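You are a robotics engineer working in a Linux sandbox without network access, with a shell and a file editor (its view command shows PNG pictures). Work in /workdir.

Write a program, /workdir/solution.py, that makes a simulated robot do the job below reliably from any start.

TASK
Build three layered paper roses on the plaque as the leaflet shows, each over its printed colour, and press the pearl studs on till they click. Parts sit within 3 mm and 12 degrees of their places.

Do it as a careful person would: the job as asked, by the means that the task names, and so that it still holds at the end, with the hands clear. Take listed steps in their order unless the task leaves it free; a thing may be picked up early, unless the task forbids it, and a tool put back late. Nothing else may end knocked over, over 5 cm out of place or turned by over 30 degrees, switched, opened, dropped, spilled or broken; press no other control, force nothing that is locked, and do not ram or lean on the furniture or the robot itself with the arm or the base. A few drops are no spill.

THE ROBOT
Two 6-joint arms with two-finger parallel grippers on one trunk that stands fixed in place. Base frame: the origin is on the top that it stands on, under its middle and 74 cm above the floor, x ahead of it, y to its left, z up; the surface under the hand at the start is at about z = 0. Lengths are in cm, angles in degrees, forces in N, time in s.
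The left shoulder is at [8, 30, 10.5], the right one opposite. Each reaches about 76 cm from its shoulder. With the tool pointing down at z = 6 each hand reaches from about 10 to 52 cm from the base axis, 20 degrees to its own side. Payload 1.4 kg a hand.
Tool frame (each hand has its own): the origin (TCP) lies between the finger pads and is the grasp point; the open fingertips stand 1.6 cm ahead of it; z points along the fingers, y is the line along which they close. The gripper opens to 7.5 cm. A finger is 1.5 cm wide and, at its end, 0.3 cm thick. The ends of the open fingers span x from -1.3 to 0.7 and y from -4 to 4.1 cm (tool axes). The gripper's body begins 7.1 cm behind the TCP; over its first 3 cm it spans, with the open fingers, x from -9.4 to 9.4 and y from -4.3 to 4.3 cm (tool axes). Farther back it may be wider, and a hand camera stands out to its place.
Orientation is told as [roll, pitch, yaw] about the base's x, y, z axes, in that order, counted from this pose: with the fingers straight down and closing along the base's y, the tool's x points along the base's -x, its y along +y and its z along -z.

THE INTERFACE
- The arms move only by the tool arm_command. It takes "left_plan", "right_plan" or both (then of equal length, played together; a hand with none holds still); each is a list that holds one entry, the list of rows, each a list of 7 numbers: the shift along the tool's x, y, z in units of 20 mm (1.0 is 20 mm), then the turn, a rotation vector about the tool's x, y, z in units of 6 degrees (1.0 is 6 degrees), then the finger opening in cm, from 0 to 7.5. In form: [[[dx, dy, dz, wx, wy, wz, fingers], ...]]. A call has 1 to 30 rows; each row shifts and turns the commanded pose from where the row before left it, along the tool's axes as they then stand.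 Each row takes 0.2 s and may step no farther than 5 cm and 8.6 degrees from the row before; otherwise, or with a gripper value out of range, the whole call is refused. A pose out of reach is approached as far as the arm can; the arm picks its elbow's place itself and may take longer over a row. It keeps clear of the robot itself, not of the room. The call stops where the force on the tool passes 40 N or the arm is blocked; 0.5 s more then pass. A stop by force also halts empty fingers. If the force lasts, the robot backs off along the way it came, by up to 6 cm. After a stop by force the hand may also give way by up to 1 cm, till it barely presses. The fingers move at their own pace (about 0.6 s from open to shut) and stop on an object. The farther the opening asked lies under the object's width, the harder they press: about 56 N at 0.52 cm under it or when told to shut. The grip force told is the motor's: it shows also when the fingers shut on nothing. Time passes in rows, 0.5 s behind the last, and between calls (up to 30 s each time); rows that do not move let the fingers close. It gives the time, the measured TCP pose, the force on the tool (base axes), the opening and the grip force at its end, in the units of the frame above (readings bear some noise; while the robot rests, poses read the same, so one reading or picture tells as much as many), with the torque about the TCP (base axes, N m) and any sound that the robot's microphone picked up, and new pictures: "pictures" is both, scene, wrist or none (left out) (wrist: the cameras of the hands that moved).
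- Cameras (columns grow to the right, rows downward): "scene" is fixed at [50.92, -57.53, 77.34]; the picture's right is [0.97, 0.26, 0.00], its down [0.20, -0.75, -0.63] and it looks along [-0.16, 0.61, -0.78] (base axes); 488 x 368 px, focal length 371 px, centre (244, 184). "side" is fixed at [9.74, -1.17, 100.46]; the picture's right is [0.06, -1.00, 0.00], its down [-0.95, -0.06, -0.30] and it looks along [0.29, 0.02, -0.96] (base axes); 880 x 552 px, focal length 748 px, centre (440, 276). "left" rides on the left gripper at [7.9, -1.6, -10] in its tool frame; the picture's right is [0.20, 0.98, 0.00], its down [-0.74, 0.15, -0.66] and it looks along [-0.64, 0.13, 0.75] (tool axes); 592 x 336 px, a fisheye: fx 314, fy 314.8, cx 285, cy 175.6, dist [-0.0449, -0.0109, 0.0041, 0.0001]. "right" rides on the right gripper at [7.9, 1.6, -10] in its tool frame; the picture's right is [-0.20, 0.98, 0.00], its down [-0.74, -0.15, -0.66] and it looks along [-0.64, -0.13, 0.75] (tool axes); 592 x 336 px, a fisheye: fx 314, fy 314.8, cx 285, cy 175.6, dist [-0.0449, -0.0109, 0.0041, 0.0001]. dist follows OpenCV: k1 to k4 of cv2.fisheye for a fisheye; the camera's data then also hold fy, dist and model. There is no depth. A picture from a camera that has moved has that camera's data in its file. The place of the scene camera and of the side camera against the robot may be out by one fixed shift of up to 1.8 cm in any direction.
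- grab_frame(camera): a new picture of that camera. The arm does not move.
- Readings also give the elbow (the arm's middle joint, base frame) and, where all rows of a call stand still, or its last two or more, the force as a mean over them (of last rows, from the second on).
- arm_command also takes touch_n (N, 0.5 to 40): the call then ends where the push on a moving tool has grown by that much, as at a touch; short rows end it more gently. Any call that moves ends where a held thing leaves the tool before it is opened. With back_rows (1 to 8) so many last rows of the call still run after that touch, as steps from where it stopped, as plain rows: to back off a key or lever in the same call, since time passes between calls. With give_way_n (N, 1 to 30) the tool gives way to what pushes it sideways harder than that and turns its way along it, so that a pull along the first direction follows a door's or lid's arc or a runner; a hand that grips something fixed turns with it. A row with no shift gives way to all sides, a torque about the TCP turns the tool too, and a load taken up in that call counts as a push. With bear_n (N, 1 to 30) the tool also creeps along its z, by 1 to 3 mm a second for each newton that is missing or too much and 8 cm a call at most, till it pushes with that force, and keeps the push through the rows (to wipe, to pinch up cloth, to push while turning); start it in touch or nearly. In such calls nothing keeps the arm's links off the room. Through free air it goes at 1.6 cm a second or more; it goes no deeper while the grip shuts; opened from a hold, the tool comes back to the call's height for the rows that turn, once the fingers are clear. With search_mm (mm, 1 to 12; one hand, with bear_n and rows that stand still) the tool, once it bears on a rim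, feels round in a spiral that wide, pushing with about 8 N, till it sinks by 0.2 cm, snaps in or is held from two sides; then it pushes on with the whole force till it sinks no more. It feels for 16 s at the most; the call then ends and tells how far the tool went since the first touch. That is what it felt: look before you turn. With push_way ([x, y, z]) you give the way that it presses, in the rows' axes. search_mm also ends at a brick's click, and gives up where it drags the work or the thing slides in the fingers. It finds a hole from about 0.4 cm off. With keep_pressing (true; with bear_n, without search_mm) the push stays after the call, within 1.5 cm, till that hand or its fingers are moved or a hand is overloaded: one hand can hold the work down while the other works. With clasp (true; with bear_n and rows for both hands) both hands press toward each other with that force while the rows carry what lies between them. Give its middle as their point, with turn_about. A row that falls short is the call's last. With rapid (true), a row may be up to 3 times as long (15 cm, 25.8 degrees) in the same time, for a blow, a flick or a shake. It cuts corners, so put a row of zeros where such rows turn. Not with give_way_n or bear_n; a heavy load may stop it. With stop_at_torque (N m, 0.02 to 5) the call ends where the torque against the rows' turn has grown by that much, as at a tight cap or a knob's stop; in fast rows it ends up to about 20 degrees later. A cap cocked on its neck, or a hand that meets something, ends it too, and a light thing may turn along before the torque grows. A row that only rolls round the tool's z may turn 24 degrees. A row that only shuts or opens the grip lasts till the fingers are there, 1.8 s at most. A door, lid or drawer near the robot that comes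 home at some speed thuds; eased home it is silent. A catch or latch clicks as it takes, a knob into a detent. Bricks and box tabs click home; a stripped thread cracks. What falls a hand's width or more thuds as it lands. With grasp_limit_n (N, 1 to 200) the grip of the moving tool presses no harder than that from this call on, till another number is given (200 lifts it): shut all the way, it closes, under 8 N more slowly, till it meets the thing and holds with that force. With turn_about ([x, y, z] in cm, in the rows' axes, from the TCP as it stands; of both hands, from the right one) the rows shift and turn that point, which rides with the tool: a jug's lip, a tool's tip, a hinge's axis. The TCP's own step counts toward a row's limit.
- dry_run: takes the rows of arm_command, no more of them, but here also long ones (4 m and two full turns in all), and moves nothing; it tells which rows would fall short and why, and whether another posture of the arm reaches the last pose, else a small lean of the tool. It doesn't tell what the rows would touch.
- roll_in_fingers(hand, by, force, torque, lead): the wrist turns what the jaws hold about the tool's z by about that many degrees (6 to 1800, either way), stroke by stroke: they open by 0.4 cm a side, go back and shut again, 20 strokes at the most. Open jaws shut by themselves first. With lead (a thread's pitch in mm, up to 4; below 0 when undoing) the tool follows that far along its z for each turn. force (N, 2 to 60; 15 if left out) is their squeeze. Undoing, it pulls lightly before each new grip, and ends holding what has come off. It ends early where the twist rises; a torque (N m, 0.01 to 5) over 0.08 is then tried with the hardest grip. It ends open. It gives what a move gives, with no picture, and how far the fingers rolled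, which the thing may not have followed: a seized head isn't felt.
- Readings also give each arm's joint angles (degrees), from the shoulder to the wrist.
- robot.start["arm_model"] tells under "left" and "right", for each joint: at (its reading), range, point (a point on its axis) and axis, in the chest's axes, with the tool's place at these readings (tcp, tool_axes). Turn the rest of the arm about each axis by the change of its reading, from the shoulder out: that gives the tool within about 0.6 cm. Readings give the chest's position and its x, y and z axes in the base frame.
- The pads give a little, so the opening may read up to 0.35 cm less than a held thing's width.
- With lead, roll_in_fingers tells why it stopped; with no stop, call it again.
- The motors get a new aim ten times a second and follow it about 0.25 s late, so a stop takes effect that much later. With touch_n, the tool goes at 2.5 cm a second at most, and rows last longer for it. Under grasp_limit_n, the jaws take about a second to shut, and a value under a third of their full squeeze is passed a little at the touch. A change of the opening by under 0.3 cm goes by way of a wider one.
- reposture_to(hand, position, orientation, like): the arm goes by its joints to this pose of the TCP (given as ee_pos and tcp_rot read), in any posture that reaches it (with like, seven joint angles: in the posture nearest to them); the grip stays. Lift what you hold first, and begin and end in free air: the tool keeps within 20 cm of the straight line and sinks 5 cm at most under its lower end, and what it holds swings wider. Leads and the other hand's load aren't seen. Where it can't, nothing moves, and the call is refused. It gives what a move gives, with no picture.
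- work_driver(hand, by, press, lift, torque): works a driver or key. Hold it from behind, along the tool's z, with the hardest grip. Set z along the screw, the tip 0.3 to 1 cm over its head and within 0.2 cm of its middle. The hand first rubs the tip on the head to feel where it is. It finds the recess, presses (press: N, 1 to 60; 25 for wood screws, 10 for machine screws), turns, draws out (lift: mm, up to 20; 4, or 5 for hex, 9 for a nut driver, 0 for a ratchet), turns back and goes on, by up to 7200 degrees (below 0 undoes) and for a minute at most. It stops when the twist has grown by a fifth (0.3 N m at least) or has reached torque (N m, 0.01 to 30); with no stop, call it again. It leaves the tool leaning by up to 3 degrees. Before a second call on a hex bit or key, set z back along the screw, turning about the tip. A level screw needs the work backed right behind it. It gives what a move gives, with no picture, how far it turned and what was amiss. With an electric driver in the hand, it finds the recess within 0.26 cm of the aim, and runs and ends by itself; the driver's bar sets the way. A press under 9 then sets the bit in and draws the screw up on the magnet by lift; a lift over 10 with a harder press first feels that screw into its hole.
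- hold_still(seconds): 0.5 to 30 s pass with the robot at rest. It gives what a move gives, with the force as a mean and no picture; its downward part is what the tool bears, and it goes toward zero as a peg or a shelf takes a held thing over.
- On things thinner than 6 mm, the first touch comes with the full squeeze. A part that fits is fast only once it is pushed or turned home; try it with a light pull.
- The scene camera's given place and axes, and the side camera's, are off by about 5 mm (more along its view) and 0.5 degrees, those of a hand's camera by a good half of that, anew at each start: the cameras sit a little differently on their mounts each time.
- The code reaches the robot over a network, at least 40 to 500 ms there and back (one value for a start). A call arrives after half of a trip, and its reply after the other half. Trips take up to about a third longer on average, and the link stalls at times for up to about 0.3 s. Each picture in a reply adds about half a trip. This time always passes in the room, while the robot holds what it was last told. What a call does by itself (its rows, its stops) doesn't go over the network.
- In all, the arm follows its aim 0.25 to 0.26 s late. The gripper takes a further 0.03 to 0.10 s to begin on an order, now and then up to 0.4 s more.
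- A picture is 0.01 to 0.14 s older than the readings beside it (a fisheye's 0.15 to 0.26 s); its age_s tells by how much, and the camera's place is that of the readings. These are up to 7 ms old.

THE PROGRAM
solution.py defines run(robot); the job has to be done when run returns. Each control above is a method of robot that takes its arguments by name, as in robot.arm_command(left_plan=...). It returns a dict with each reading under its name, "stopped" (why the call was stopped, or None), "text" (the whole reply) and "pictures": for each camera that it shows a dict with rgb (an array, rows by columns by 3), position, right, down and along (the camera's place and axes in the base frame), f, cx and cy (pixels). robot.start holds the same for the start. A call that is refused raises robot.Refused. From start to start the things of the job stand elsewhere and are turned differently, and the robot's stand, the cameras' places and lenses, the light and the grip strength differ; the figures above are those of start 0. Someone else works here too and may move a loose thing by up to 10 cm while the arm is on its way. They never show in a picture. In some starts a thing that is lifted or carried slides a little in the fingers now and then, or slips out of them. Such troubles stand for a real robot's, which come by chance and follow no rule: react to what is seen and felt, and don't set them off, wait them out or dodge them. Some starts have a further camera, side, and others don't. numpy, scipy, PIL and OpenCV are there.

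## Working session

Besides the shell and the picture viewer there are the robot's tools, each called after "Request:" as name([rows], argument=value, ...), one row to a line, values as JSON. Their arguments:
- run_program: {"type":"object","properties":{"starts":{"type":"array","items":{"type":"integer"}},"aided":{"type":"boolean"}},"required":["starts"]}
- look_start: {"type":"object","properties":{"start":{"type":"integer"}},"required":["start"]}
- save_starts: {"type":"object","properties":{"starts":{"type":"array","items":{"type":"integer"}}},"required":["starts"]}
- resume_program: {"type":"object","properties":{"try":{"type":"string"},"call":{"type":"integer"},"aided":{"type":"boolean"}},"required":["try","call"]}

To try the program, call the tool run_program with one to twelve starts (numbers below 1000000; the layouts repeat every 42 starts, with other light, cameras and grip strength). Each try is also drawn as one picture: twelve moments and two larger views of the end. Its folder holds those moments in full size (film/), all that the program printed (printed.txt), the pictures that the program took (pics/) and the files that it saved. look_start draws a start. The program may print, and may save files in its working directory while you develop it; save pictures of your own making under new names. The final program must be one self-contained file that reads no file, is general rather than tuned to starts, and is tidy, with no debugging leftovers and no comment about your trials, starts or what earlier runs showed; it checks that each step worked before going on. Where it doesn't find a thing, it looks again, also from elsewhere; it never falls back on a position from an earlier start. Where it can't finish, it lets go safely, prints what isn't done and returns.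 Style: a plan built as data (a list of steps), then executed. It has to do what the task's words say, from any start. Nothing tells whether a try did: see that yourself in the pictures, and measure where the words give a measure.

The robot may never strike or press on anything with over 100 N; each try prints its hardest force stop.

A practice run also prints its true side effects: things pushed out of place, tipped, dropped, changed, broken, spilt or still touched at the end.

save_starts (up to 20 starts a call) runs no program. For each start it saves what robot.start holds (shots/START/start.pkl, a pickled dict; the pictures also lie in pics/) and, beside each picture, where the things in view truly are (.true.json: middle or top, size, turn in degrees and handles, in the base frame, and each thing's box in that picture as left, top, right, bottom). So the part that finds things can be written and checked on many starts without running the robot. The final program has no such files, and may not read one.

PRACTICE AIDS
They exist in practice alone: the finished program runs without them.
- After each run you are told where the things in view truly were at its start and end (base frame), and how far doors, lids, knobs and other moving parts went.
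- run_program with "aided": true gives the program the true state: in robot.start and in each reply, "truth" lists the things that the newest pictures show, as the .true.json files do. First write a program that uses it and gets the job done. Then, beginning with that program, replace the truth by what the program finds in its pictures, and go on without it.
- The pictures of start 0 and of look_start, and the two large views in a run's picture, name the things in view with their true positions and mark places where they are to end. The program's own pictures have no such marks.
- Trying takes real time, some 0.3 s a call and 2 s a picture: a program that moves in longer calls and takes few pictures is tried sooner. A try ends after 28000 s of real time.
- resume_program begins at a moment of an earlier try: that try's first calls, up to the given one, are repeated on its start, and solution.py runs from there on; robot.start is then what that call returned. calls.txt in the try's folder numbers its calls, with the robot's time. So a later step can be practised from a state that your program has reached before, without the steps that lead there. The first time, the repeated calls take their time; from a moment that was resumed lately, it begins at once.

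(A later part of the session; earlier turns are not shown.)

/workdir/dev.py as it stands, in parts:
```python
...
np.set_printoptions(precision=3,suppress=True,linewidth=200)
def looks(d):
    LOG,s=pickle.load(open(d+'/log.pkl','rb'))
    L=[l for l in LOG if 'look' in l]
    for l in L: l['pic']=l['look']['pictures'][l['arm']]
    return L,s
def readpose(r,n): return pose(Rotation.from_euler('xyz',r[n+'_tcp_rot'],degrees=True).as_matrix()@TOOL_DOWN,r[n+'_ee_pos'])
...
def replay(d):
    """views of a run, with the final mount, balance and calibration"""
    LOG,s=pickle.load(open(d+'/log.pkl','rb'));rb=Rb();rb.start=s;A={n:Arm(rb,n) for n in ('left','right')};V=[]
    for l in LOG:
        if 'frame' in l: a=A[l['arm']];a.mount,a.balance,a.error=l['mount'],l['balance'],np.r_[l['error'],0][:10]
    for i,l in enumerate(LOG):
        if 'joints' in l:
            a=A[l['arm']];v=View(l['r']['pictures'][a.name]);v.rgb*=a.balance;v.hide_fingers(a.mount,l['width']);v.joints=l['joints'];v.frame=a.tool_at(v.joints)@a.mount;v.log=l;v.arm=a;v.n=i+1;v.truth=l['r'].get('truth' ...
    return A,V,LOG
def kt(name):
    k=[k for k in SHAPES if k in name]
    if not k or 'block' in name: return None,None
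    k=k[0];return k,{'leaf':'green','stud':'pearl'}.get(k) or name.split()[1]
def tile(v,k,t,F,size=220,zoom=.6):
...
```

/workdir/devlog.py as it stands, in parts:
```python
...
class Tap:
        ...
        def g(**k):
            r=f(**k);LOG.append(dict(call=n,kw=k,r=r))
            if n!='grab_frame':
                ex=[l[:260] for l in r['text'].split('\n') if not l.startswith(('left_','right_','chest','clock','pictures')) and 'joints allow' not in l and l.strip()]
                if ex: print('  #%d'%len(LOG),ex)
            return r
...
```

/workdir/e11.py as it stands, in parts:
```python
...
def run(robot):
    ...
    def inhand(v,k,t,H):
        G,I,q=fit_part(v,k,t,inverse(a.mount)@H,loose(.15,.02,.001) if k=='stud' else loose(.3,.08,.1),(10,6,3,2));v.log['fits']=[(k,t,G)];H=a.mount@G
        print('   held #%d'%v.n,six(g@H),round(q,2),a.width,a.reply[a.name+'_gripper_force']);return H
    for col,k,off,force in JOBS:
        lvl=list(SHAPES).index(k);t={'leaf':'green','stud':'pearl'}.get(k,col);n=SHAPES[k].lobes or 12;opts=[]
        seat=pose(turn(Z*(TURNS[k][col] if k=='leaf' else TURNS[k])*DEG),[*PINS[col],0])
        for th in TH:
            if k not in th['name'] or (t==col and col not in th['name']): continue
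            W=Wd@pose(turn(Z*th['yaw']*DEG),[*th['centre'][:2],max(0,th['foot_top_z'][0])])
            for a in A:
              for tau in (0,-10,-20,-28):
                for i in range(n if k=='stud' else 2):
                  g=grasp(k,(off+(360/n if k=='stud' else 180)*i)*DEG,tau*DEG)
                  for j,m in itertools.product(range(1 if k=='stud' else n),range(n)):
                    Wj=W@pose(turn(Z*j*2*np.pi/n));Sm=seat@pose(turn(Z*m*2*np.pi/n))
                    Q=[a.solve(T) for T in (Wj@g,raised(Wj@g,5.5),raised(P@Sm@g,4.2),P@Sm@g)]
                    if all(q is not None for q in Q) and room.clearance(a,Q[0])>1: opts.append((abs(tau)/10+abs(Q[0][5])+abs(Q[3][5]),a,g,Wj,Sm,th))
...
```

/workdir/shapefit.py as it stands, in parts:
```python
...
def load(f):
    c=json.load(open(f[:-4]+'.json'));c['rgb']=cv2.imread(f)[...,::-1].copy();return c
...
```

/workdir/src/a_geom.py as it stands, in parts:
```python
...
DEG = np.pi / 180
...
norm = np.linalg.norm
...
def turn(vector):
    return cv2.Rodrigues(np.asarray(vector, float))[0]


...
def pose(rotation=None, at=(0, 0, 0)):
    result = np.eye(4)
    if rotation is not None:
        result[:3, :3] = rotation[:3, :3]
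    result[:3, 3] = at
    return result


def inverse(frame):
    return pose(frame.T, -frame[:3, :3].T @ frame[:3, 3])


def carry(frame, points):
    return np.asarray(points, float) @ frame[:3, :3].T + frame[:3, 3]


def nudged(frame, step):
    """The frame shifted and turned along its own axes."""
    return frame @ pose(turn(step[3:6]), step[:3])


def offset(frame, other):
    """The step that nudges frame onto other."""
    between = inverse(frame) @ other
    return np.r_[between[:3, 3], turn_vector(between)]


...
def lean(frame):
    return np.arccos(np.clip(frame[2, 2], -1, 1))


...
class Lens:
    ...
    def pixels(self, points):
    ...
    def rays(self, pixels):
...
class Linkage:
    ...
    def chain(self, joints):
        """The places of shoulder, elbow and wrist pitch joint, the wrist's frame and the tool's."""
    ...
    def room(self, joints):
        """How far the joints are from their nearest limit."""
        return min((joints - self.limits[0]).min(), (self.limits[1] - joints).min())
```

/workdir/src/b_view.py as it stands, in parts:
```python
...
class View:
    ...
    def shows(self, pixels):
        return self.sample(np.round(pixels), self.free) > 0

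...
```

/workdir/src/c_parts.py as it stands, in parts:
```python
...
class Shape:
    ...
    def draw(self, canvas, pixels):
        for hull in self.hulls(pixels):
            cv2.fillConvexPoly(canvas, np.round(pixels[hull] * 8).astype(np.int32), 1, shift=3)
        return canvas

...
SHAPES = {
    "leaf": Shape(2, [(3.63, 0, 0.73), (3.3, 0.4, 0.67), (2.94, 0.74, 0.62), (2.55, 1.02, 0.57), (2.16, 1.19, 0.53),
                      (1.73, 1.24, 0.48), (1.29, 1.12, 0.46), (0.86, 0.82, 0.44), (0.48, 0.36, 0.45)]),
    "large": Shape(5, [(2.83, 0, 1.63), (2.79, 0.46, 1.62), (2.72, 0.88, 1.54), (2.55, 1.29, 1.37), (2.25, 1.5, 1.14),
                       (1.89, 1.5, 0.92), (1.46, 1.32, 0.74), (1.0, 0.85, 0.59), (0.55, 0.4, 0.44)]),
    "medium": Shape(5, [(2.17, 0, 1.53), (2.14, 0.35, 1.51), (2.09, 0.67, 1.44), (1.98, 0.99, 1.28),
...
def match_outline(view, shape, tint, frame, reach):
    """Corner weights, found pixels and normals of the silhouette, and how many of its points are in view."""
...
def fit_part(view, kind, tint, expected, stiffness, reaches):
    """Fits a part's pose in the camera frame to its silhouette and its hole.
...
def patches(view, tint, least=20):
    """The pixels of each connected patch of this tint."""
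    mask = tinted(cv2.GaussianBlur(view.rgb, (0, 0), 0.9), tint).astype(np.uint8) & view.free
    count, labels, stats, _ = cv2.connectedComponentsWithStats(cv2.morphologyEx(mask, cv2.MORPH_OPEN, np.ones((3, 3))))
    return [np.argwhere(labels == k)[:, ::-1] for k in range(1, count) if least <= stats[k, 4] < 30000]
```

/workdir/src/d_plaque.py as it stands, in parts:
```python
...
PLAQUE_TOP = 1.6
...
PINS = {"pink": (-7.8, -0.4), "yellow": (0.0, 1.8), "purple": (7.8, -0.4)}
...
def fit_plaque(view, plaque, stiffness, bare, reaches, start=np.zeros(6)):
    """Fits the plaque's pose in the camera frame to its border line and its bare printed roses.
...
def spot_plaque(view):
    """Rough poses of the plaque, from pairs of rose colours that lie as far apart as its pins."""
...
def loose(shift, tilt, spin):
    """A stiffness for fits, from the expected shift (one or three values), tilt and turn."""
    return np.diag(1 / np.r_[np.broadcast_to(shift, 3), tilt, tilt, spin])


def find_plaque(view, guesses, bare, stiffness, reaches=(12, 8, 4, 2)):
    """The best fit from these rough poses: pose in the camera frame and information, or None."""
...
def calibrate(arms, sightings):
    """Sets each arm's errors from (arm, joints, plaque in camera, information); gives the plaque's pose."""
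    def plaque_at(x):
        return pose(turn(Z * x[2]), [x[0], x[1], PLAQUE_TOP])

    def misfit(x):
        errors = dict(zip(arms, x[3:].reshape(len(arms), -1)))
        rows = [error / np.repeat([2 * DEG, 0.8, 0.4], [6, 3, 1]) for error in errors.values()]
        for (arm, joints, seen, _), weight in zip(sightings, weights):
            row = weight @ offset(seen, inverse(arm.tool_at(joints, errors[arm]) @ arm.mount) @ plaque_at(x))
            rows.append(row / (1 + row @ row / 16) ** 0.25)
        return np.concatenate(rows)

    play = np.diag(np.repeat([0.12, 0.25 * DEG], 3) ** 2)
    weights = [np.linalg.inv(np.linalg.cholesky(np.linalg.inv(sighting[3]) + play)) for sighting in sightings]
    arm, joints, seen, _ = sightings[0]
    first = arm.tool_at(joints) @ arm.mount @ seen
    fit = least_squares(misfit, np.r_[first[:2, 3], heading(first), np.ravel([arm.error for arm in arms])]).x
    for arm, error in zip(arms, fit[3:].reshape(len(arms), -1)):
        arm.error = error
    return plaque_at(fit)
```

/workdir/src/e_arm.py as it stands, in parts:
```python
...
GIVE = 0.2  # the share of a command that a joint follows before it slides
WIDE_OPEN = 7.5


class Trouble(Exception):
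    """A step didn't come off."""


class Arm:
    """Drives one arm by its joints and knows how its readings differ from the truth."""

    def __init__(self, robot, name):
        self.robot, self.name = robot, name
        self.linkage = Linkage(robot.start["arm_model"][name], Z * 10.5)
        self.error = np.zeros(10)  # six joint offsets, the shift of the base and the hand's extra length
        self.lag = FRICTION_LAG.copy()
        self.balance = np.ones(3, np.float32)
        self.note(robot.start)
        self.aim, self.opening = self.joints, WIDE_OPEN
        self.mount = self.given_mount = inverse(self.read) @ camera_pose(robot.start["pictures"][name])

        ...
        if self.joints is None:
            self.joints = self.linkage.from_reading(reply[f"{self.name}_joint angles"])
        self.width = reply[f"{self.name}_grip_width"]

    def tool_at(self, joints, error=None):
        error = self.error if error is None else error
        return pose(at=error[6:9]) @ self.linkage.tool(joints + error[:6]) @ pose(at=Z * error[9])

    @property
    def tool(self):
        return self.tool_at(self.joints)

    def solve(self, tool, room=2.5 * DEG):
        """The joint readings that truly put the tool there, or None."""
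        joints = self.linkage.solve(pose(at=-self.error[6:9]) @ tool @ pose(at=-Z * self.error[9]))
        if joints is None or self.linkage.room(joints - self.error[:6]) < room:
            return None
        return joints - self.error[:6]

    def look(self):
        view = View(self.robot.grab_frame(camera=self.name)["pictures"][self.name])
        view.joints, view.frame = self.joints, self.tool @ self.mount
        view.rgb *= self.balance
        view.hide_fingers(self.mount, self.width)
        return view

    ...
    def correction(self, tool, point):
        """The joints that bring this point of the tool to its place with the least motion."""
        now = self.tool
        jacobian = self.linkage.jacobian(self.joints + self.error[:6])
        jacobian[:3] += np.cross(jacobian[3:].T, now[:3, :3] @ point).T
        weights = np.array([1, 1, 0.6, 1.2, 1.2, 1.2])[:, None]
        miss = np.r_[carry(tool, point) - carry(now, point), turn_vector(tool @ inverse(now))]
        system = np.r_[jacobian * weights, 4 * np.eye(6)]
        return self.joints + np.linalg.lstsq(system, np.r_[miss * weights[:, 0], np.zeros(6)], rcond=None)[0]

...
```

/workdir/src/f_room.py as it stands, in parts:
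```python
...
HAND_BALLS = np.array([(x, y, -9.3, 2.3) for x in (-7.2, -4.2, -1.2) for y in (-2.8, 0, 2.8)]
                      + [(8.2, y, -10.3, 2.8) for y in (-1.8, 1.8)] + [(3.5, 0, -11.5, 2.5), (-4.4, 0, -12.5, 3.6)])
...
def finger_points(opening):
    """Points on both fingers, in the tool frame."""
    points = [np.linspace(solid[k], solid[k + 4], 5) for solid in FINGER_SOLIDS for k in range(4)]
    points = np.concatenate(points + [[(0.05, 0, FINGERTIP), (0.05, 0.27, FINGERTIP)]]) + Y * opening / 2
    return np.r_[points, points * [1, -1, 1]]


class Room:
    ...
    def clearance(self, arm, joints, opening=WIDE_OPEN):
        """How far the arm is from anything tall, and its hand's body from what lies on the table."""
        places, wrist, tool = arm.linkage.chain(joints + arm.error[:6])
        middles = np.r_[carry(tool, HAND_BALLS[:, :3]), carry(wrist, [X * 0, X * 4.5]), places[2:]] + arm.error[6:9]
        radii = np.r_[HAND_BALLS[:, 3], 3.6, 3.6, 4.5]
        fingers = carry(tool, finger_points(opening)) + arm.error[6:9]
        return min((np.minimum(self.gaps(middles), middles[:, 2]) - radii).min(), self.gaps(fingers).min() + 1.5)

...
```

```bash
cd /workdir && cat > kin1.py <<'E'
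from dev import *
out=[]
for d in sys.argv[1:]:
    A,V,LOG=replay(d);n=0
    for v in V:
        pl=[t for u in [v]+V for t in u.truth if 'plaque' in t['name']][0];PT=pose(turn(Z*pl['yaw']*DEG),[*pl['centre'][:2],PLAQUE_TOP]);obs=[]
        f=(v.log['plaque'],) if 'plaque' in v.log else find_plaque(v,[PT]+spot_plaque(v),PINS,loose(2,.03,.05)) if v.n<45 else None
        if f:
            st,I,m,_=fit_plaque(v,f[0],loose(1,.03,.1),PINS if v.n<45 else ['purple'],(3,2));obs.append(((d,'pl',tuple(pl['centre'])),PT,m[:,:3],m[:,3:5],m[:,5:],.3))
        cache={}
        for th in v.truth:
            k,t=kt(th['name'])
            if not k or k=='stud' or th['tilt'] or th['foot_top_z'][0] not in (0,.4) or 0.3<v.log['width']<7 and v.log['r'].get(v.arm.name+'_gripper_force',0)>2: continue
            W=pose(turn(Z*th['yaw']*DEG),[*th['centre'][:2],th['foot_top_z'][0]]);F=inverse(v.frame)@W
            c=carry(F,Z*SHAPES[k].height*.6);p=v.lens.pixels(c);px=v.lens.pixels(carry(F,SHAPES[k].corners))
            if norm(c)>50 or v.shows(px[None]).mean()<.85: continue
            if t not in cache: cache[t]=patches(v,t)
            Ar=SHAPES[k].draw(np.zeros((800,1000),np.uint8),px+200).sum()
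            C=[q.mean(0) for q in cache[t] if .7<len(q)/Ar<1.3 and norm(q.mean(0)-p)*norm(c)/314<2.5]
            if not C: continue
            F[:3,3]+=v.lens.rays(min(C,key=lambda q:norm(q-p)))*norm(c)-c
            G,I,q=fit_part(v,k,t,F,loose(.5,.01,.05),(6,3,2))
            if q>.8: w,e,nn,_=match_outline(v,SHAPES[k],t,G,2);obs.append(((d,th['name'],tuple(th['centre'])),W,w@SHAPES[k].corners,e,nn,.7))
        hist=[v.arm.linkage.solve(readpose(l['r'],v.arm.name)) for l in LOG[:v.n] if l['call']!='grab_frame' and v.arm.name+'_plan' in l['kw']]
        if obs: out.append(dict(d=d,name=v.arm.name,lk=v.arm.linkage.__dict__,lens=v.lens.__dict__,mount=v.arm.mount,given=v.arm.given_mount,q=v.joints,obs=obs,hist=hist,err=v.arm.error))
pickle.dump(out,open('tmp/kin.pkl','wb'));print(len(out))
E
cat > kin2.py <<'E'
from dev import *
def mk(cls,d): o=cls.__new__(cls);o.__dict__=dict(d);return o
V=pickle.load(open('tmp/kin.pkl','rb'))
G={'off':[2*DEG]*6,'base':[1]*3,'btilt':[.3*DEG]*2,'camrot':[.3*DEG]*3,'campos':[.2]*3,'len':[.2]*4,'gain':[.005]*6,'curv':[.005]*6,'load':[.02]*4,'play':[.2*DEG]*6,'lens':[.003,1,1,.003]}
names=[(k,i) for k in G for i in range(len(G[k]))];s0=np.concatenate(list(G.values()));ne=len(s0);sl={};o=0
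for k in G: sl[k]=slice(o,o+len(G[k]));o+=len(G[k])
for v in V:
    lk=mk(Linkage,v['lk']);pl,wr,tl=lk.chain(v['q']);ax=wr[:3,1];m=[((pl[0]+pl[1])/2,1.4),((pl[1]+pl[2])/2,1),(wr[:3,3],.7),(carry(tl,[-3,0,-9]),.8)]
    v['load']=np.array([sum(np.cross(c-p,-Z*w)@a for c,w in m[min(j,2):]) for j,(p,a) in enumerate(zip([*pl,wr[:3,3]],[ax,ax,ax,wr[:3,0]]))])/np.array([100,100,20,10])
    t=np.zeros(6)
    for h in v['hist']:
        if h is not None: t=np.clip(t,h-.17*DEG,h+.17*DEG)
    v['play']=(t-v['q'])/(.17*DEG)
def cam(v,e):
    E={k:e[s] for k,s in sl.items()};lk=mk(Linkage,v['lk']);lk.upper+=E['len'][0];lk.fore+=E['len'][1];lk.neck+=E['len'][2];lk.shoulder=lk.shoulder+X*E['len'][3]
    dq=v['q']-[0,.5,1.4,1.2,0,0];q=v['q']+E['off']+E['gain']*np.sin(dq)+E['curv']*(1-np.cos(dq))+np.r_[0,E['load']*v['load'],0]+E['play']*v['play'];b=pose(at=[*lk.base,0])
    return b@pose(turn([*E['btilt'],0]),E['base'])@inverse(b)@lk.tool(q)@pose(at=E['campos'])@v['mount']@pose(turn(E['camrot']))
def res(v,o,C,l,p):
    L=mk(Lens,v['lens']);L.focal=L.focal*(1+l[0]);L.centre=L.centre+l[1:3];L.bend=L.bend+[0,0,0,l[3],0]
    return ((L.pixels(carry(inverse(C)@nudged(o[1],[p[0],p[1],0,0,0,p[2]]),o[2]))-o[3])*o[4]).sum(1)/o[5]
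def jac(f,x): r=f(x);return r,np.array([(f(x+d)-r)/1e-6 for d in np.eye(len(x))*1e-6]).T
sn=np.array([.06]*3+[.15*DEG]*3);mu=np.zeros(ne);st={}
for it in range(14):
    EE=[];EV=[];NN=[]
    for d in sorted({v['d'] for v in V}):
        U=[v for v in V if v['d']==d];keys=sorted({o[0] for v in U for o in v['obs']});N=2*ne+6*len(U)+3*len(keys)
        if d not in st:
            st[d]=np.zeros(N)
            for v in U: st[d][ne*(v['name']=='right'):][:9]=v['err'][:9]
        x=st[d];s=np.r_[s0,s0,np.tile(sn,len(U)),np.tile([.035,.035,.3*DEG],len(keys))];H=np.diag(1/s**2);g=(x-np.r_[mu,mu,np.zeros(N-2*ne)])/s**2
        for i,v in enumerate(U):
            ie=np.arange(ne)+ne*(v['name']=='right');iv=2*ne+6*i+np.arange(6);Mi=inverse(v['mount'])
            F=lambda z:nudged(cam(v,z[:ne])@Mi,z[ne:])@v['mount'];z=x[np.r_[ie,iv]];C=F(z);_,K=jac(lambda z:np.r_[offset(C,F(z)),z[sl['lens']]],z)
            for o in v['obs']:
                io=2*ne+6*len(U)+3*keys.index(o[0])+np.arange(3);r,J=jac(lambda y:res(v,o,nudged(C,y[:6]),y[6:10],y[10:]),np.r_[np.zeros(6),z[sl['lens']],x[io]])
                J=np.c_[J[:,:10]@K,J[:,10:]];w=1/(1+r*r/(1e4 if it<2 else 4));ii=np.r_[ie,iv,io];H[np.ix_(ii,ii)]+=J.T@(J*w[:,None]);g[ii]+=J.T@(w*r)
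        Cv=np.linalg.inv(H);x-=Cv@g;dv=np.diag(Cv);EE+=list(x[:2*ne].reshape(2,-1));EV+=list(dv[:2*ne].reshape(2,-1));k=slice(2*ne,2*ne+6*len(U));NN+=list(np.c_[x[k].reshape(-1,6),dv[k].reshape(-1,6)])
    EE,EV,NN=map(np.array,(EE,EV,NN))
    if it>2:
        s0=np.sqrt((EE**2).sum(0)/(1-EV/s0**2).sum(0).clip(.05)).clip(s0*.5,s0*2);sn=np.sqrt((NN[:,:6]**2).sum(0)/(1-NN[:,6:]/sn**2).sum(0))
print('noise',sn/np.repeat([1,DEG],3))
for k in G:
    u=1 if k in('base','campos','len') else np.array([.01,1,1,.01]) if k=='lens' else DEG
    print(k,'sd',s0[sl[k]]/u,'mean',EE[:,sl[k]].mean(0)/u)
print((EE[:,sl['lens']]/[.01,1,1,.01]).T);print((EE[:,sl['play']]/DEG).T)
E
python3 kin1.py runs/013* runs/014*; time python3 kin2.py
```

```text
245
noise [0.04  0.053 0.029 0.078 0.092 0.108]
off sd [0.519 0.504 0.327 2.286 1.773 1.787] mean [ 0.236  0.382  0.017  0.09  -0.673  0.883]
base sd [0.913 0.338 0.211] mean [ 0.205  0.127 -0.139]
btilt sd [0.048 1.004] mean [-0.003 -0.985]
camrot sd [0.383 0.033 0.566] mean [ 0.247  0.005 -0.288]
campos sd [0.048 0.009 0.16 ] mean [-0.021  0.002 -0.098]
len sd [0.038 0.034 0.025 0.053] mean [-0.012 -0.007 -0.001  0.002]
gain sd [0.052 0.001 0.066 0.288 0.442 0.025] mean [ 0.015  0.    -0.015 -0.142 -0.335 -0.008]
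curv sd [0.098 0.132 0.049 3.019 0.246 0.035] mean [ 0.014 -0.004 -0.002 -1.556 -0.002 -0.001]
load sd [0.5   0.564 0.85  0.196] mean [0.423 0.167 0.679 0.051]
play sd [0.111 0.053 0.002 0.05  0.084 0.104] mean [0.087 0.03  0.    0.026 0.05  0.086]
lens sd [0.186 0.66  0.252 0.233] mean [ 0.008  0.448 -0.043 -0.196]
[[ 0.257 -0.154 -0.033  0.064  0.139 -0.138  0.065  0.009  0.092  0.003 -0.009 -0.301  0.289 -0.166]
 [ 0.714 -0.04   0.444  0.358  0.444  0.43   1.167  0.104  0.226  0.006  0.392  0.155  1.169  0.707]
 [ 0.035 -0.117 -0.019 -0.158  0.217 -0.003  0.086 -0.089 -0.012  0.095 -0.019 -0.036 -0.21  -0.369]
 [-0.382 -0.17  -0.309 -0.283 -0.178 -0.027 -0.205 -0.223 -0.196 -0.164 -0.144 -0.127 -0.33  -0.006]]
[[ 0.086  0.083  0.087 -0.004  0.103  0.109  0.073  0.084  0.085  0.192 -0.014  0.142  0.079  0.108]
 [ 0.014  0.006 -0.01   0.109  0.008  0.022  0.054  0.075  0.023 -0.011  0.042 -0.025  0.055  0.064]
 [ 0.    -0.     0.    -0.    -0.    -0.    -0.    -0.    -0.     0.     0.     0.     0.001  0.   ]
 [-0.005 -0.009 -0.016  0.019  0.02   0.022 -0.006  0.047  0.023  0.042  0.033  0.022  0.072  0.107]
 [ 0.049  0.09   0.081 -0.07   0.085  0.024  0.031 -0.019  0.063  0.105  0.005 -0.003  0.154  0.113]
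 [ 0.054  0.105  0.089  0.086  0.083  0.021  0.101  0.03   0.082  0.148  0.178  0.107  0.062  0.06 ]]
real	1m31.567s
user	1m35.744s
sys	0m0.324s
```

```bash
cd /workdir && python3 - <<'E'
s=open('src/e_arm.py').read()
a=s.index('    def tool_at');b=s.index('    @property')
s=s[:a]+'''    def tool_at(self, joints, error=None):
        """The tool's true pose at these joint readings."""
        error = self.error if error is None else error
        return nudged(self.footing(error) @ self.linkage.tool(joints + joint_errors(joints, error)), error[6:12])

    def footing(self, error):
        base = pose(at=[*self.linkage.base, 0])
        return nudged(base, error[:6]) @ inverse(base)

'''+s[b:]
a=s.index('        joints = self.linkage.solve(pose(at=-self');b=s.index('    def look')
s=s[:a]+'''        hand = nudged(np.eye(4), self.error[6:12])
        true = self.linkage.solve(inverse(self.footing(self.error)) @ tool @ inverse(hand))
        if true is None:
            return None
        joints = true - joint_errors(true - joint_errors(true, self.error), self.error)
        return joints if self.linkage.room(joints) > room else None

'''+s[b:]
s=s.replace("np.zeros(10)  # six joint offsets, the shift of the base and the hand's extra length","USUAL_ERROR")
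s=s.replace("self.joints + self.error[:6]","self.joints + joint_errors(self.joints, self.error)")
s=s.replace('''WIDE_OPEN = 7.5
''','''WIDE_OPEN = 7.5

# How an arm differs from its readings, as usual value and spread: the shift and turn of its base,
# those of its hand, six joint offsets, the sag of shoulder, elbow and wrist, and two wrist scale errors.
USUAL_ERROR, ERROR_SPREAD = np.concatenate([
    [(0, 1.0), (0, 0.5), (0, 0.3)], np.radians([(0, 0.15), (-1, 0.3), (0, 0.1)]),
    [(0, 0.1), (0, 0.1), (-0.1, 0.2)], np.radians([(0, 0.4), (0, 0.4), (0, 0.4)]),
    np.radians([(0, 0.7), (0, 0.7), (0, 0.6), (0, 2.5), (0, 2), (0, 2)]),
    np.radians([(0.3, 0.3), (0.2, 0.3), (0.4, 0.4), (0, 3), (0, 0.5)])]).T


def joint_errors(joints, error):
    sag = error[18:21] * np.sin(np.cumsum(joints[1:4]))
    return error[12:18] + [0, sag[0], sag[1], sag[2] + error[21] * (joints[3] - 1.2) ** 2 / 2, error[22] * joints[4], 0]
''')
open('src/e_arm.py','w').write(s)
s=open('src/d_plaque.py').read()
s=s.replace("error / np.repeat([2 * DEG, 0.8, 0.4], [6, 3, 1])","(error - USUAL_ERROR) / ERROR_SPREAD").replace("[0.12, 0.25 * DEG]","[0.07, 0.15 * DEG]")
open('src/d_plaque.py','w').write(s)
s=open('src/f_room.py').read()
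a=s.index('        places, wrist, tool = arm.linkage.chain');b=s.index('        return min((np.minimum')
s=s[:a]+'''        places, wrist, ideal = arm.linkage.chain(joints + joint_errors(joints, arm.error))
        tool = arm.tool_at(joints)
        motors = carry(inverse(ideal), np.r_[carry(wrist, [X * 0, X * 4.5]), places[2:]])
        middles, radii = carry(tool, np.r_[HAND_BALLS[:, :3], motors]), np.r_[HAND_BALLS[:, 3], 3.6, 3.6, 4.5]
        fingers = carry(tool, finger_points(opening))
'''+s[b:]
open('src/f_room.py','w').write(s)
s=open('dev.py').read()
s=s.replace("np.r_[l['error'],0][:10]","l['error'] if len(l['error'])>20 else np.r_[l['error'][6:9],np.zeros(9),l['error'][:6],np.zeros(5)]")
open('dev.py','w').write(s)
E
cat > t9.py <<'E'
from dev import *
for d in sorted(glob.glob('runs/01[34]*')):
    A,V,LOG=replay(d);S=[]
    for v in V:
        if 'target' in v.log or 'fits' in v.log: break
        f=find_plaque(v,spot_plaque(v),PINS,loose(2,.07,.1))
        if f: S.append((v.arm,v.joints,*f))
    for a in A.values(): a.error=USUAL_ERROR
    t=time.time();P=calibrate(list(A.values()),S);t=time.time()-t;R=[]
    pl=[t for v in V for t in v.truth if 'plaque' in t['name']][0];Wd=P@inverse(pose(turn(Z*pl['yaw']*DEG),[*pl['centre'][:2],PLAQUE_TOP]))
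    for v in V:
        v.frame=v.arm.tool_at(v.joints)@v.arm.mount
        if 'plaque' in v.log: W=v.frame@v.log['plaque'];R.append((W[2,3]-1.6,lean(W)/DEG,norm(W[:2,3]-P[:2,3])))
        th=v.log.get('target')
        if not th or th['tilt']: continue
        k,tt=kt(th['name'])
        if k in(None,'stud'): continue
        W0=Wd@pose(turn(Z*th['yaw']*DEG),[*th['centre'][:2],th['foot_top_z'][0]])
        G,I,q=fit_part(v,k,tt,inverse(v.frame)@W0,loose(1,.05,.1),(20,10,6,3,2));W=v.frame@G
        if q>.85: R.append((W[2,3]-W0[2,3],lean(W)/DEG,norm(W[:2,3]-W0[:2,3])))
    R=np.array(R);print(d,len(S),'%.1fs'%t,len(R),R.mean(0),R.std(0),abs(R).max(0))
E
python3 t9.py
```

```text
runs/013_start1 11 3.5s 7 [-0.09   0.651  0.186] [0.07  0.362 0.042] [0.214 1.27  0.256]
runs/013_start19 10 2.9s 6 [-0.083  0.643  0.209] [0.04  0.253 0.048] [0.13  0.966 0.263]
runs/013_start21 11 2.7s 11 [-0.043  0.798  0.274] [0.098 0.512 0.127] [0.201 2.069 0.567]
runs/013_start30 11 3.6s 7 [-0.13   0.736  0.175] [0.057 0.363 0.052] [0.208 1.315 0.257]
runs/013_start32 9 2.6s 8 [-0.056  1.09   0.238] [0.104 0.646 0.114] [0.193 2.243 0.458]
runs/013_start4 10 1.9s 6 [-0.079  0.931  0.277] [0.036 0.576 0.137] [0.141 2.122 0.516]
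runs/014_start21 11 2.8s 50 [0.018 0.407 0.109] [0.046 0.185 0.055] [0.112 0.861 0.227]
```

```bash
cd /workdir && ls && wc -l src/*.py && cat src/a_geom.py src/b_view.py
```

```text
a1.py
arm2.py
ba1.py
ba2.py
ba3.py
base.py
dev.py
devlog.py
e1.py
e10.py
e11.py
e2.py
e3.py
e4.py
e5.py
e6.py
e7.py
e8.py
e9.py
kin1.py
kin2.py
mont.py
off.py
pics
runs
shapefit.py
shots
show.py
solution.py
src
start0
t1.py
t2.py
t3.py
t4.py
t5.py
t6.py
t7.py
t8.py
t9.py
tmp
truth.py
xarm.py
  173 src/a_geom.py
  144 src/b_view.py
  150 src/c_parts.py
  135 src/d_plaque.py
  147 src/e_arm.py
  104 src/f_room.py
  853 total
"""Builds three layered paper roses on the pins of a plaque and presses the pearl studs on.

Lengths are in cm and angles in radians. A pose is a 4 x 4 matrix.
"""
import itertools

import cv2
import numpy as np
from scipy import ndimage
from scipy.optimize import least_squares
from scipy.spatial.transform import Rotation

DEG = np.pi / 180
X, Y, Z = np.eye(3)
TOOL_DOWN = np.diag([-1.0, 1.0, -1.0])
norm = np.linalg.norm


# ---------------------------------------------------------------- poses and cameras

def turn(vector):
    return cv2.Rodrigues(np.asarray(vector, float))[0]


def turn_vector(rotation):
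    return Rotation.from_matrix(rotation[:3, :3]).as_rotvec()


def pose(rotation=None, at=(0, 0, 0)):
    result = np.eye(4)
    if rotation is not None:
        result[:3, :3] = rotation[:3, :3]
    result[:3, 3] = at
    return result


def inverse(frame):
    return pose(frame.T, -frame[:3, :3].T @ frame[:3, 3])


def carry(frame, points):
    return np.asarray(points, float) @ frame[:3, :3].T + frame[:3, 3]


def nudged(frame, step):
    """The frame shifted and turned along its own axes."""
    return frame @ pose(turn(step[3:6]), step[:3])


def offset(frame, other):
    """The step that nudges frame onto other."""
    between = inverse(frame) @ other
    return np.r_[between[:3, 3], turn_vector(between)]


def raised(frame, height):
    return pose(at=Z * height) @ frame


def heading(frame):
    return np.arctan2(frame[1, 0] - frame[0, 1], frame[0, 0] + frame[1, 1])


def lean(frame):
    return np.arccos(np.clip(frame[2, 2], -1, 1))


def wrap(angle, period=2 * np.pi):
    return (angle + period / 2) % period - period / 2


def unit(vectors):
    return vectors / np.maximum(norm(vectors, axis=-1, keepdims=True), 1e-9)


class Lens:
    """Maps between pixels and directions in a camera's own frame."""

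    def __init__(self, data):
        self.focal = np.array([data["f"], data.get("fy", data["f"])])
        self.centre = np.array([data["cx"], data["cy"]])
        self.bend = np.r_[np.asarray(data["dist"])[::-1], 1] if data.get("model") == "fisheye" else None
        self.size = np.array(data["rgb"].shape[1::-1])

    def pixels(self, points):
        points = np.asarray(points, float)
        if self.bend is None:
            scale = 1 / np.maximum(points[..., 2], 1e-6)
        else:
            radius = np.maximum(norm(points[..., :2], axis=-1), 1e-9)
            angle = np.arctan2(radius, points[..., 2])
            scale = angle * np.polyval(self.bend, angle ** 2) / radius
        return self.centre + self.focal * points[..., :2] * scale[..., None]

    def rays(self, pixels):
        flat = (np.asarray(pixels, float) - self.centre) / self.focal
        radius = norm(flat, axis=-1, keepdims=True)
        angle = np.arctan(radius)
        if self.bend is not None:
            for _ in range(8):
                angle = radius / np.polyval(self.bend, angle ** 2)
        return np.concatenate([unit(flat) * np.sin(angle), np.cos(angle)], axis=-1)


def camera_pose(data):
    axes = Rotation.from_matrix(np.array([data["right"], data["down"], data["along"]]).T)
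    return pose(axes.as_matrix(), data["position"])


# ---------------------------------------------------------------- arm geometry

class Linkage:
    """One arm's geometry. Its joints are: swing, shoulder, elbow, wrist pitch, wrist roll, spin."""

    def __init__(self, model, chest):
        used = [0, 1, 3, 4, 5, 6]
        points, axes = np.array(model["point"])[used] + chest, unit(np.array(model["axis"])[used])
        self.base = points[0, :2]
        self.side = np.sign(self.base[1])
        self.signs = np.array([-self.side, 1, 1, 1, self.side, self.side])
        self.limits = np.sort(self.from_reading(np.array(model["range"]).T), axis=0)
        joints = self.from_reading(model["at"])
        self.shoulder = np.array([norm(points[1, :2] - self.base), 0, points[1, 2]])
        self.upper, self.fore = norm(points[2] - points[1]), norm(points[3] - points[2])
        self.crook = np.arccos((points[3, 2] - points[2, 2]) / self.fore) - joints[1] - joints[2]
        wrist = points[4] + axes[4] * ((points[5] - points[4]) @ axes[4])
        self.neck = norm(wrist - points[3])
        self.wrist = np.array(model["tool_axes"]) @ (wrist - model["tcp"] - chest)

    def from_reading(self, degrees):
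        return (np.asarray(degrees)[..., [0, 1, 3, 4, 5, 6]] - [0, 0, 0, 0, 90, 0]) * self.signs * DEG

    def chain(self, joints):
        """The places of shoulder, elbow and wrist pitch joint, the wrist's frame and the tool's."""
        swing, shoulder, elbow, pitch, roll, spin = joints
        plane = pose(turn(Z * swing), [*self.base, 0])
        middle = self.shoulder + turn(Y * shoulder) @ Z * self.upper
        end = middle + turn(Y * (shoulder + elbow + self.crook)) @ Z * self.fore
        pitched = turn(Y * (shoulder + elbow + pitch - np.pi))
        wrist = plane @ pose(pitched, end - pitched @ Z * self.neck)
        tool = wrist @ pose(turn(X * roll) @ turn(Z * spin) @ TOOL_DOWN) @ pose(at=-self.wrist)
        return carry(plane, [self.shoulder, middle, end]), wrist, tool

    def tool(self, joints):
        return self.chain(joints)[2]

    def jacobian(self, joints):
        """The tool's shift and turn, in base axes, for each joint's turn."""
        places, wrist, tool = self.chain(joints)
        axes = np.array([Z, *[wrist[:3, 1]] * 3, wrist[:3, 0], -tool[:3, 2]])
        points = np.array([[*self.base, 0], *places, wrist[:3, 3], wrist[:3, 3]])
        return np.r_[np.cross(axes, tool[:3, 3] - points).T, axes.T]

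    def solve(self, tool):
        """The joints for a tool pose, limits aside, or None where the arm is too short."""
        wrist = carry(tool, self.wrist) - [*self.base, 0]
        swing = np.arctan2(wrist[1], wrist[0])
        rest = turn(-Z * swing) @ tool[:3, :3] @ TOOL_DOWN
        pitched = np.arctan2(rest[0, 2], rest[2, 2])
        roll, spin = -np.arcsin(np.clip(rest[1, 2], -1, 1)), np.arctan2(rest[1, 0], rest[1, 1])
        out = norm(wrist[:2]) + self.neck * np.sin(pitched) - self.shoulder[0]
        up = wrist[2] + self.neck * np.cos(pitched) - self.shoulder[2]
        cosine = (out ** 2 + up ** 2 - self.upper ** 2 - self.fore ** 2) / (2 * self.upper * self.fore)
        if abs(cosine) > 1:
            return None
        bent = np.arccos(cosine)
        shoulder = np.arctan2(out, up) - np.arctan2(self.fore * np.sin(bent), self.upper + self.fore * cosine)
        elbow = bent - self.crook
        return np.array([swing, shoulder, elbow, pitched + np.pi - shoulder - elbow, roll, spin])

    def room(self, joints):
        """How far the joints are from their nearest limit."""
        return min((joints - self.limits[0]).min(), (self.limits[1] - joints).min())


# ---------------------------------------------------------------- pictures and edges

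# One finger's outline in the tool frame, with y counted from its pad.
FINGER_EDGES = [((0.637, 2.375, -5.11), (0.627, 0.754, -1.2), 12),
                ((0.627, 0.754, -1.2), (0.614, 0.245, 1.69), 8),
                ((0.54, 0.14, 1.59), (0.54, 0.04, 1.59), 2),
                ((-0.636, -0.055, 1.351), (-5.474, 0.261, -3.943), 12)]
FINGER_SOLIDS = [[(0.6, 0, 1.62), (0.6, 0.27, 1.62), (-0.5, 0, 1.6), (-0.5, 0.27, 1.6),
                  (0.63, 0, -1.2), (0.63, 0.76, -1.2), (-3, 0.05, -1.2), (-3, 0.76, -1.2)],
                 [(0.63, 0, -1.2), (0.63, 0.76, -1.2), (-3, 0.05, -1.2), (0.64, 2.45, -5.1),
                  (0.7, 2.7, -6.5), (0.7, 0.2, -7.5), (0.7, 2.7, -8.5), (-8.4, 0.35, -7.2)]]
FINGERTIP = 1.6
STEP = 0.25


class View:
    """A picture with its lens, its place (frame) and the pixels that the hand leaves free."""

    def __init__(self, data):
        self.rgb = np.asarray(data["rgb"], np.float32)
        self.lens = Lens(data)
        self.frame = camera_pose(data)
        self.free = cv2.erode((self.rgb.max(2) > 4).astype(np.uint8), np.ones((7, 7)),
                              borderType=cv2.BORDER_CONSTANT, borderValue=0)

    def hide(self, points, margin=2):
        """Takes the outline of these points (camera frame) out of the free pixels."""
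        hull = cv2.convexHull(np.round(self.lens.pixels(points)).astype(np.int32))
        cv2.fillConvexPoly(self.free, hull, 0)
        cv2.polylines(self.free, [hull], True, 0, 2 * margin + 1)

    def hide_fingers(self, mount, opening):
        for side in (-1, 1):
            for solid in FINGER_SOLIDS:
                self.hide(carry(inverse(mount), (solid + Y * opening / 2) * [1, side, 1]))
        rail = [(x, y, z) for x, z in ((0.7, -6.3), (0.7, -9), (-6, -9)) for y in np.linspace(-6.5, 6.5, 9)]
        self.hide(carry(inverse(mount), rail))

    def sample(self, pixels, image=None):
        image = self.rgb if image is None else image
        grid = np.asarray(pixels, np.float32)
        if not grid.size:
            return np.zeros(grid.shape[:-1] + image.shape[2:], image.dtype)
        found = cv2.remap(image, grid.reshape(len(grid), -1, 2), None, cv2.INTER_LINEAR)
        return found.reshape(grid.shape[:-1] + image.shape[2:])

    def shows(self, pixels):
        return self.sample(np.round(pixels), self.free) > 0

    def pixels(self, points):
        return self.lens.pixels(carry(inverse(self.frame), points))

    def on_level(self, pixels, height):
        rays = self.lens.rays(pixels) @ self.frame[:3, :3].T
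        return self.frame[:3, 3] + rays * (height - self.frame[2, 3]) / np.minimum(rays[..., 2:], -1e-3)

    def search(self, pixels, normals, reach, strength):
        """Looks along each normal for the peak of strength(colours); gives its offset and if it is one."""
        steps = np.arange(-reach - 4, reach + 4 + STEP / 2, STEP)
        grid = pixels[:, None] + normals[:, None] * steps[:, None]
        score = strength(self.sample(grid))
        peak = (score >= np.roll(score, 1, 1)) & (score >= np.roll(score, -1, 1)) & (score > 1)
        peak &= (np.roll(score, 1, 1) > 0) & (np.roll(score, -1, 1) > 0) & (abs(steps) <= reach) & self.shows(grid)
        best = np.clip((peak * score / (1 + (steps / reach) ** 2)).argmax(1), 1, len(steps) - 2)
        rows = np.arange(len(pixels))
        before, at, after = (score[rows, best + k] for k in (-1, 0, 1))
        fine = 0.5 * (before - after) / np.minimum(before - 2 * at + after, -1e-9)
        return steps[best] + STEP * np.clip(fine, -1, 1), peak[rows, best]


def slope(colours, blur=0.75):
    return ndimage.gaussian_filter1d(colours, blur / STEP, axis=1, order=1) / STEP


def beside(colours, pixels):
    """The colours so many pixels farther along the normal."""
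    return np.roll(colours, -round(pixels / STEP), axis=1)


def robust_fit(misfit, start, scale, prior, rounds=4):
    """Gauss-Newton with outlier weights on misfit(x), none on prior(x); gives x and its information."""
    x = np.array(start, float)
    for _ in range(rounds):
        soft, firm = misfit(x), prior(x)
        both = np.r_[soft, firm]
        jacobian = np.array([(np.r_[misfit(x + d), prior(x + d)] - both) / 1e-5 for d in np.eye(len(x)) * 1e-5]).T
        weight = np.r_[1 / (scale ** 2 + soft ** 2), np.ones(len(firm))]
        information = jacobian.T @ (jacobian * weight[:, None])
        x -= np.linalg.solve(information, jacobian.T @ (weight * both))
    return x, information


def edge_normals(lens, points, tangents):
    pixels = lens.pixels(points)
    along = unit(lens.pixels(points + 0.01 * tangents) - pixels)
    return pixels, np.c_[along[:, 1], -along[:, 0]]


def find_mount(given, shots):
    """The hand camera's true pose in the tool frame, from the fingers' outline in (view, opening) pairs."""
    def dark_to_light(colours):
        grey = colours.mean(2)
        return slope(grey) / 6 * (beside(grey, -2) < 95)

    def outline(opening):
        points, tangents = [], []
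        for side in (-1, 1):
            for start, end, count in FINGER_EDGES[:4 if opening > 3.5 else 3]:
                start, end = (np.array([start, end]) + Y * opening / 2) * [1, side, 1]
                points += list(start + np.linspace(0.12, 0.88, count)[:, None] * (end - start))
                tangents += [side * (start - end)] * count
        return np.array(points), np.array(tangents)

    def refine(step, reaches):
        for reach in reaches:
            back, matches = inverse(nudged(given, step)), []
            for view, opening in shots:
                points, tangents = outline(opening)
                pixels, normals = edge_normals(lens, carry(back, points), tangents @ back[:3, :3].T)
                shift, found = view.search(pixels, normals, reach, dark_to_light)
                matches.append(np.c_[points, pixels + normals * shift[:, None], normals][found])
            matches = np.concatenate(matches)

            def misfit(x):
                pixels = lens.pixels(carry(inverse(nudged(given, x)), matches[:, :3]))
                return ((pixels - matches[:, 3:5]) * matches[:, 5:]).sum(1)

            step, _ = robust_fit(misfit, step, max(0.5, reach / 5), lambda x: x / np.repeat([0.3, 0.4 * DEG], 3))
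        return (abs(misfit(step)) < 0.6).sum(), step

    lens = shots[0][0].lens
    guesses = [np.zeros(6)] + [np.r_[axis * sign * 0.6, 0, 0, 0] for axis in (X, Y, Z) for sign in (-1, 1)]
    fits = [refine(guess, (24, 12, 6, 3, 2)) for guess in guesses]
    return nudged(given, max(fits, key=lambda fit: fit[0])[1])


def white_balance(views):
    """The gains that give the green table top its usual colour."""
    colours = np.concatenate([cv2.blur(view.rgb, (5, 5))[view.free > 0][::7] for view in views])
    ratios = (colours / colours[:, 1:2].clip(1))[(colours[:, 1] > 70) & (colours.max(1) < 235)]
    table = ratios[abs(ratios[:, 0] + ratios[:, 2] - 1.72) < 0.12]
    return (np.array([0.86, 1, 0.86]) / np.median(table, axis=0)).astype(np.float32)
```

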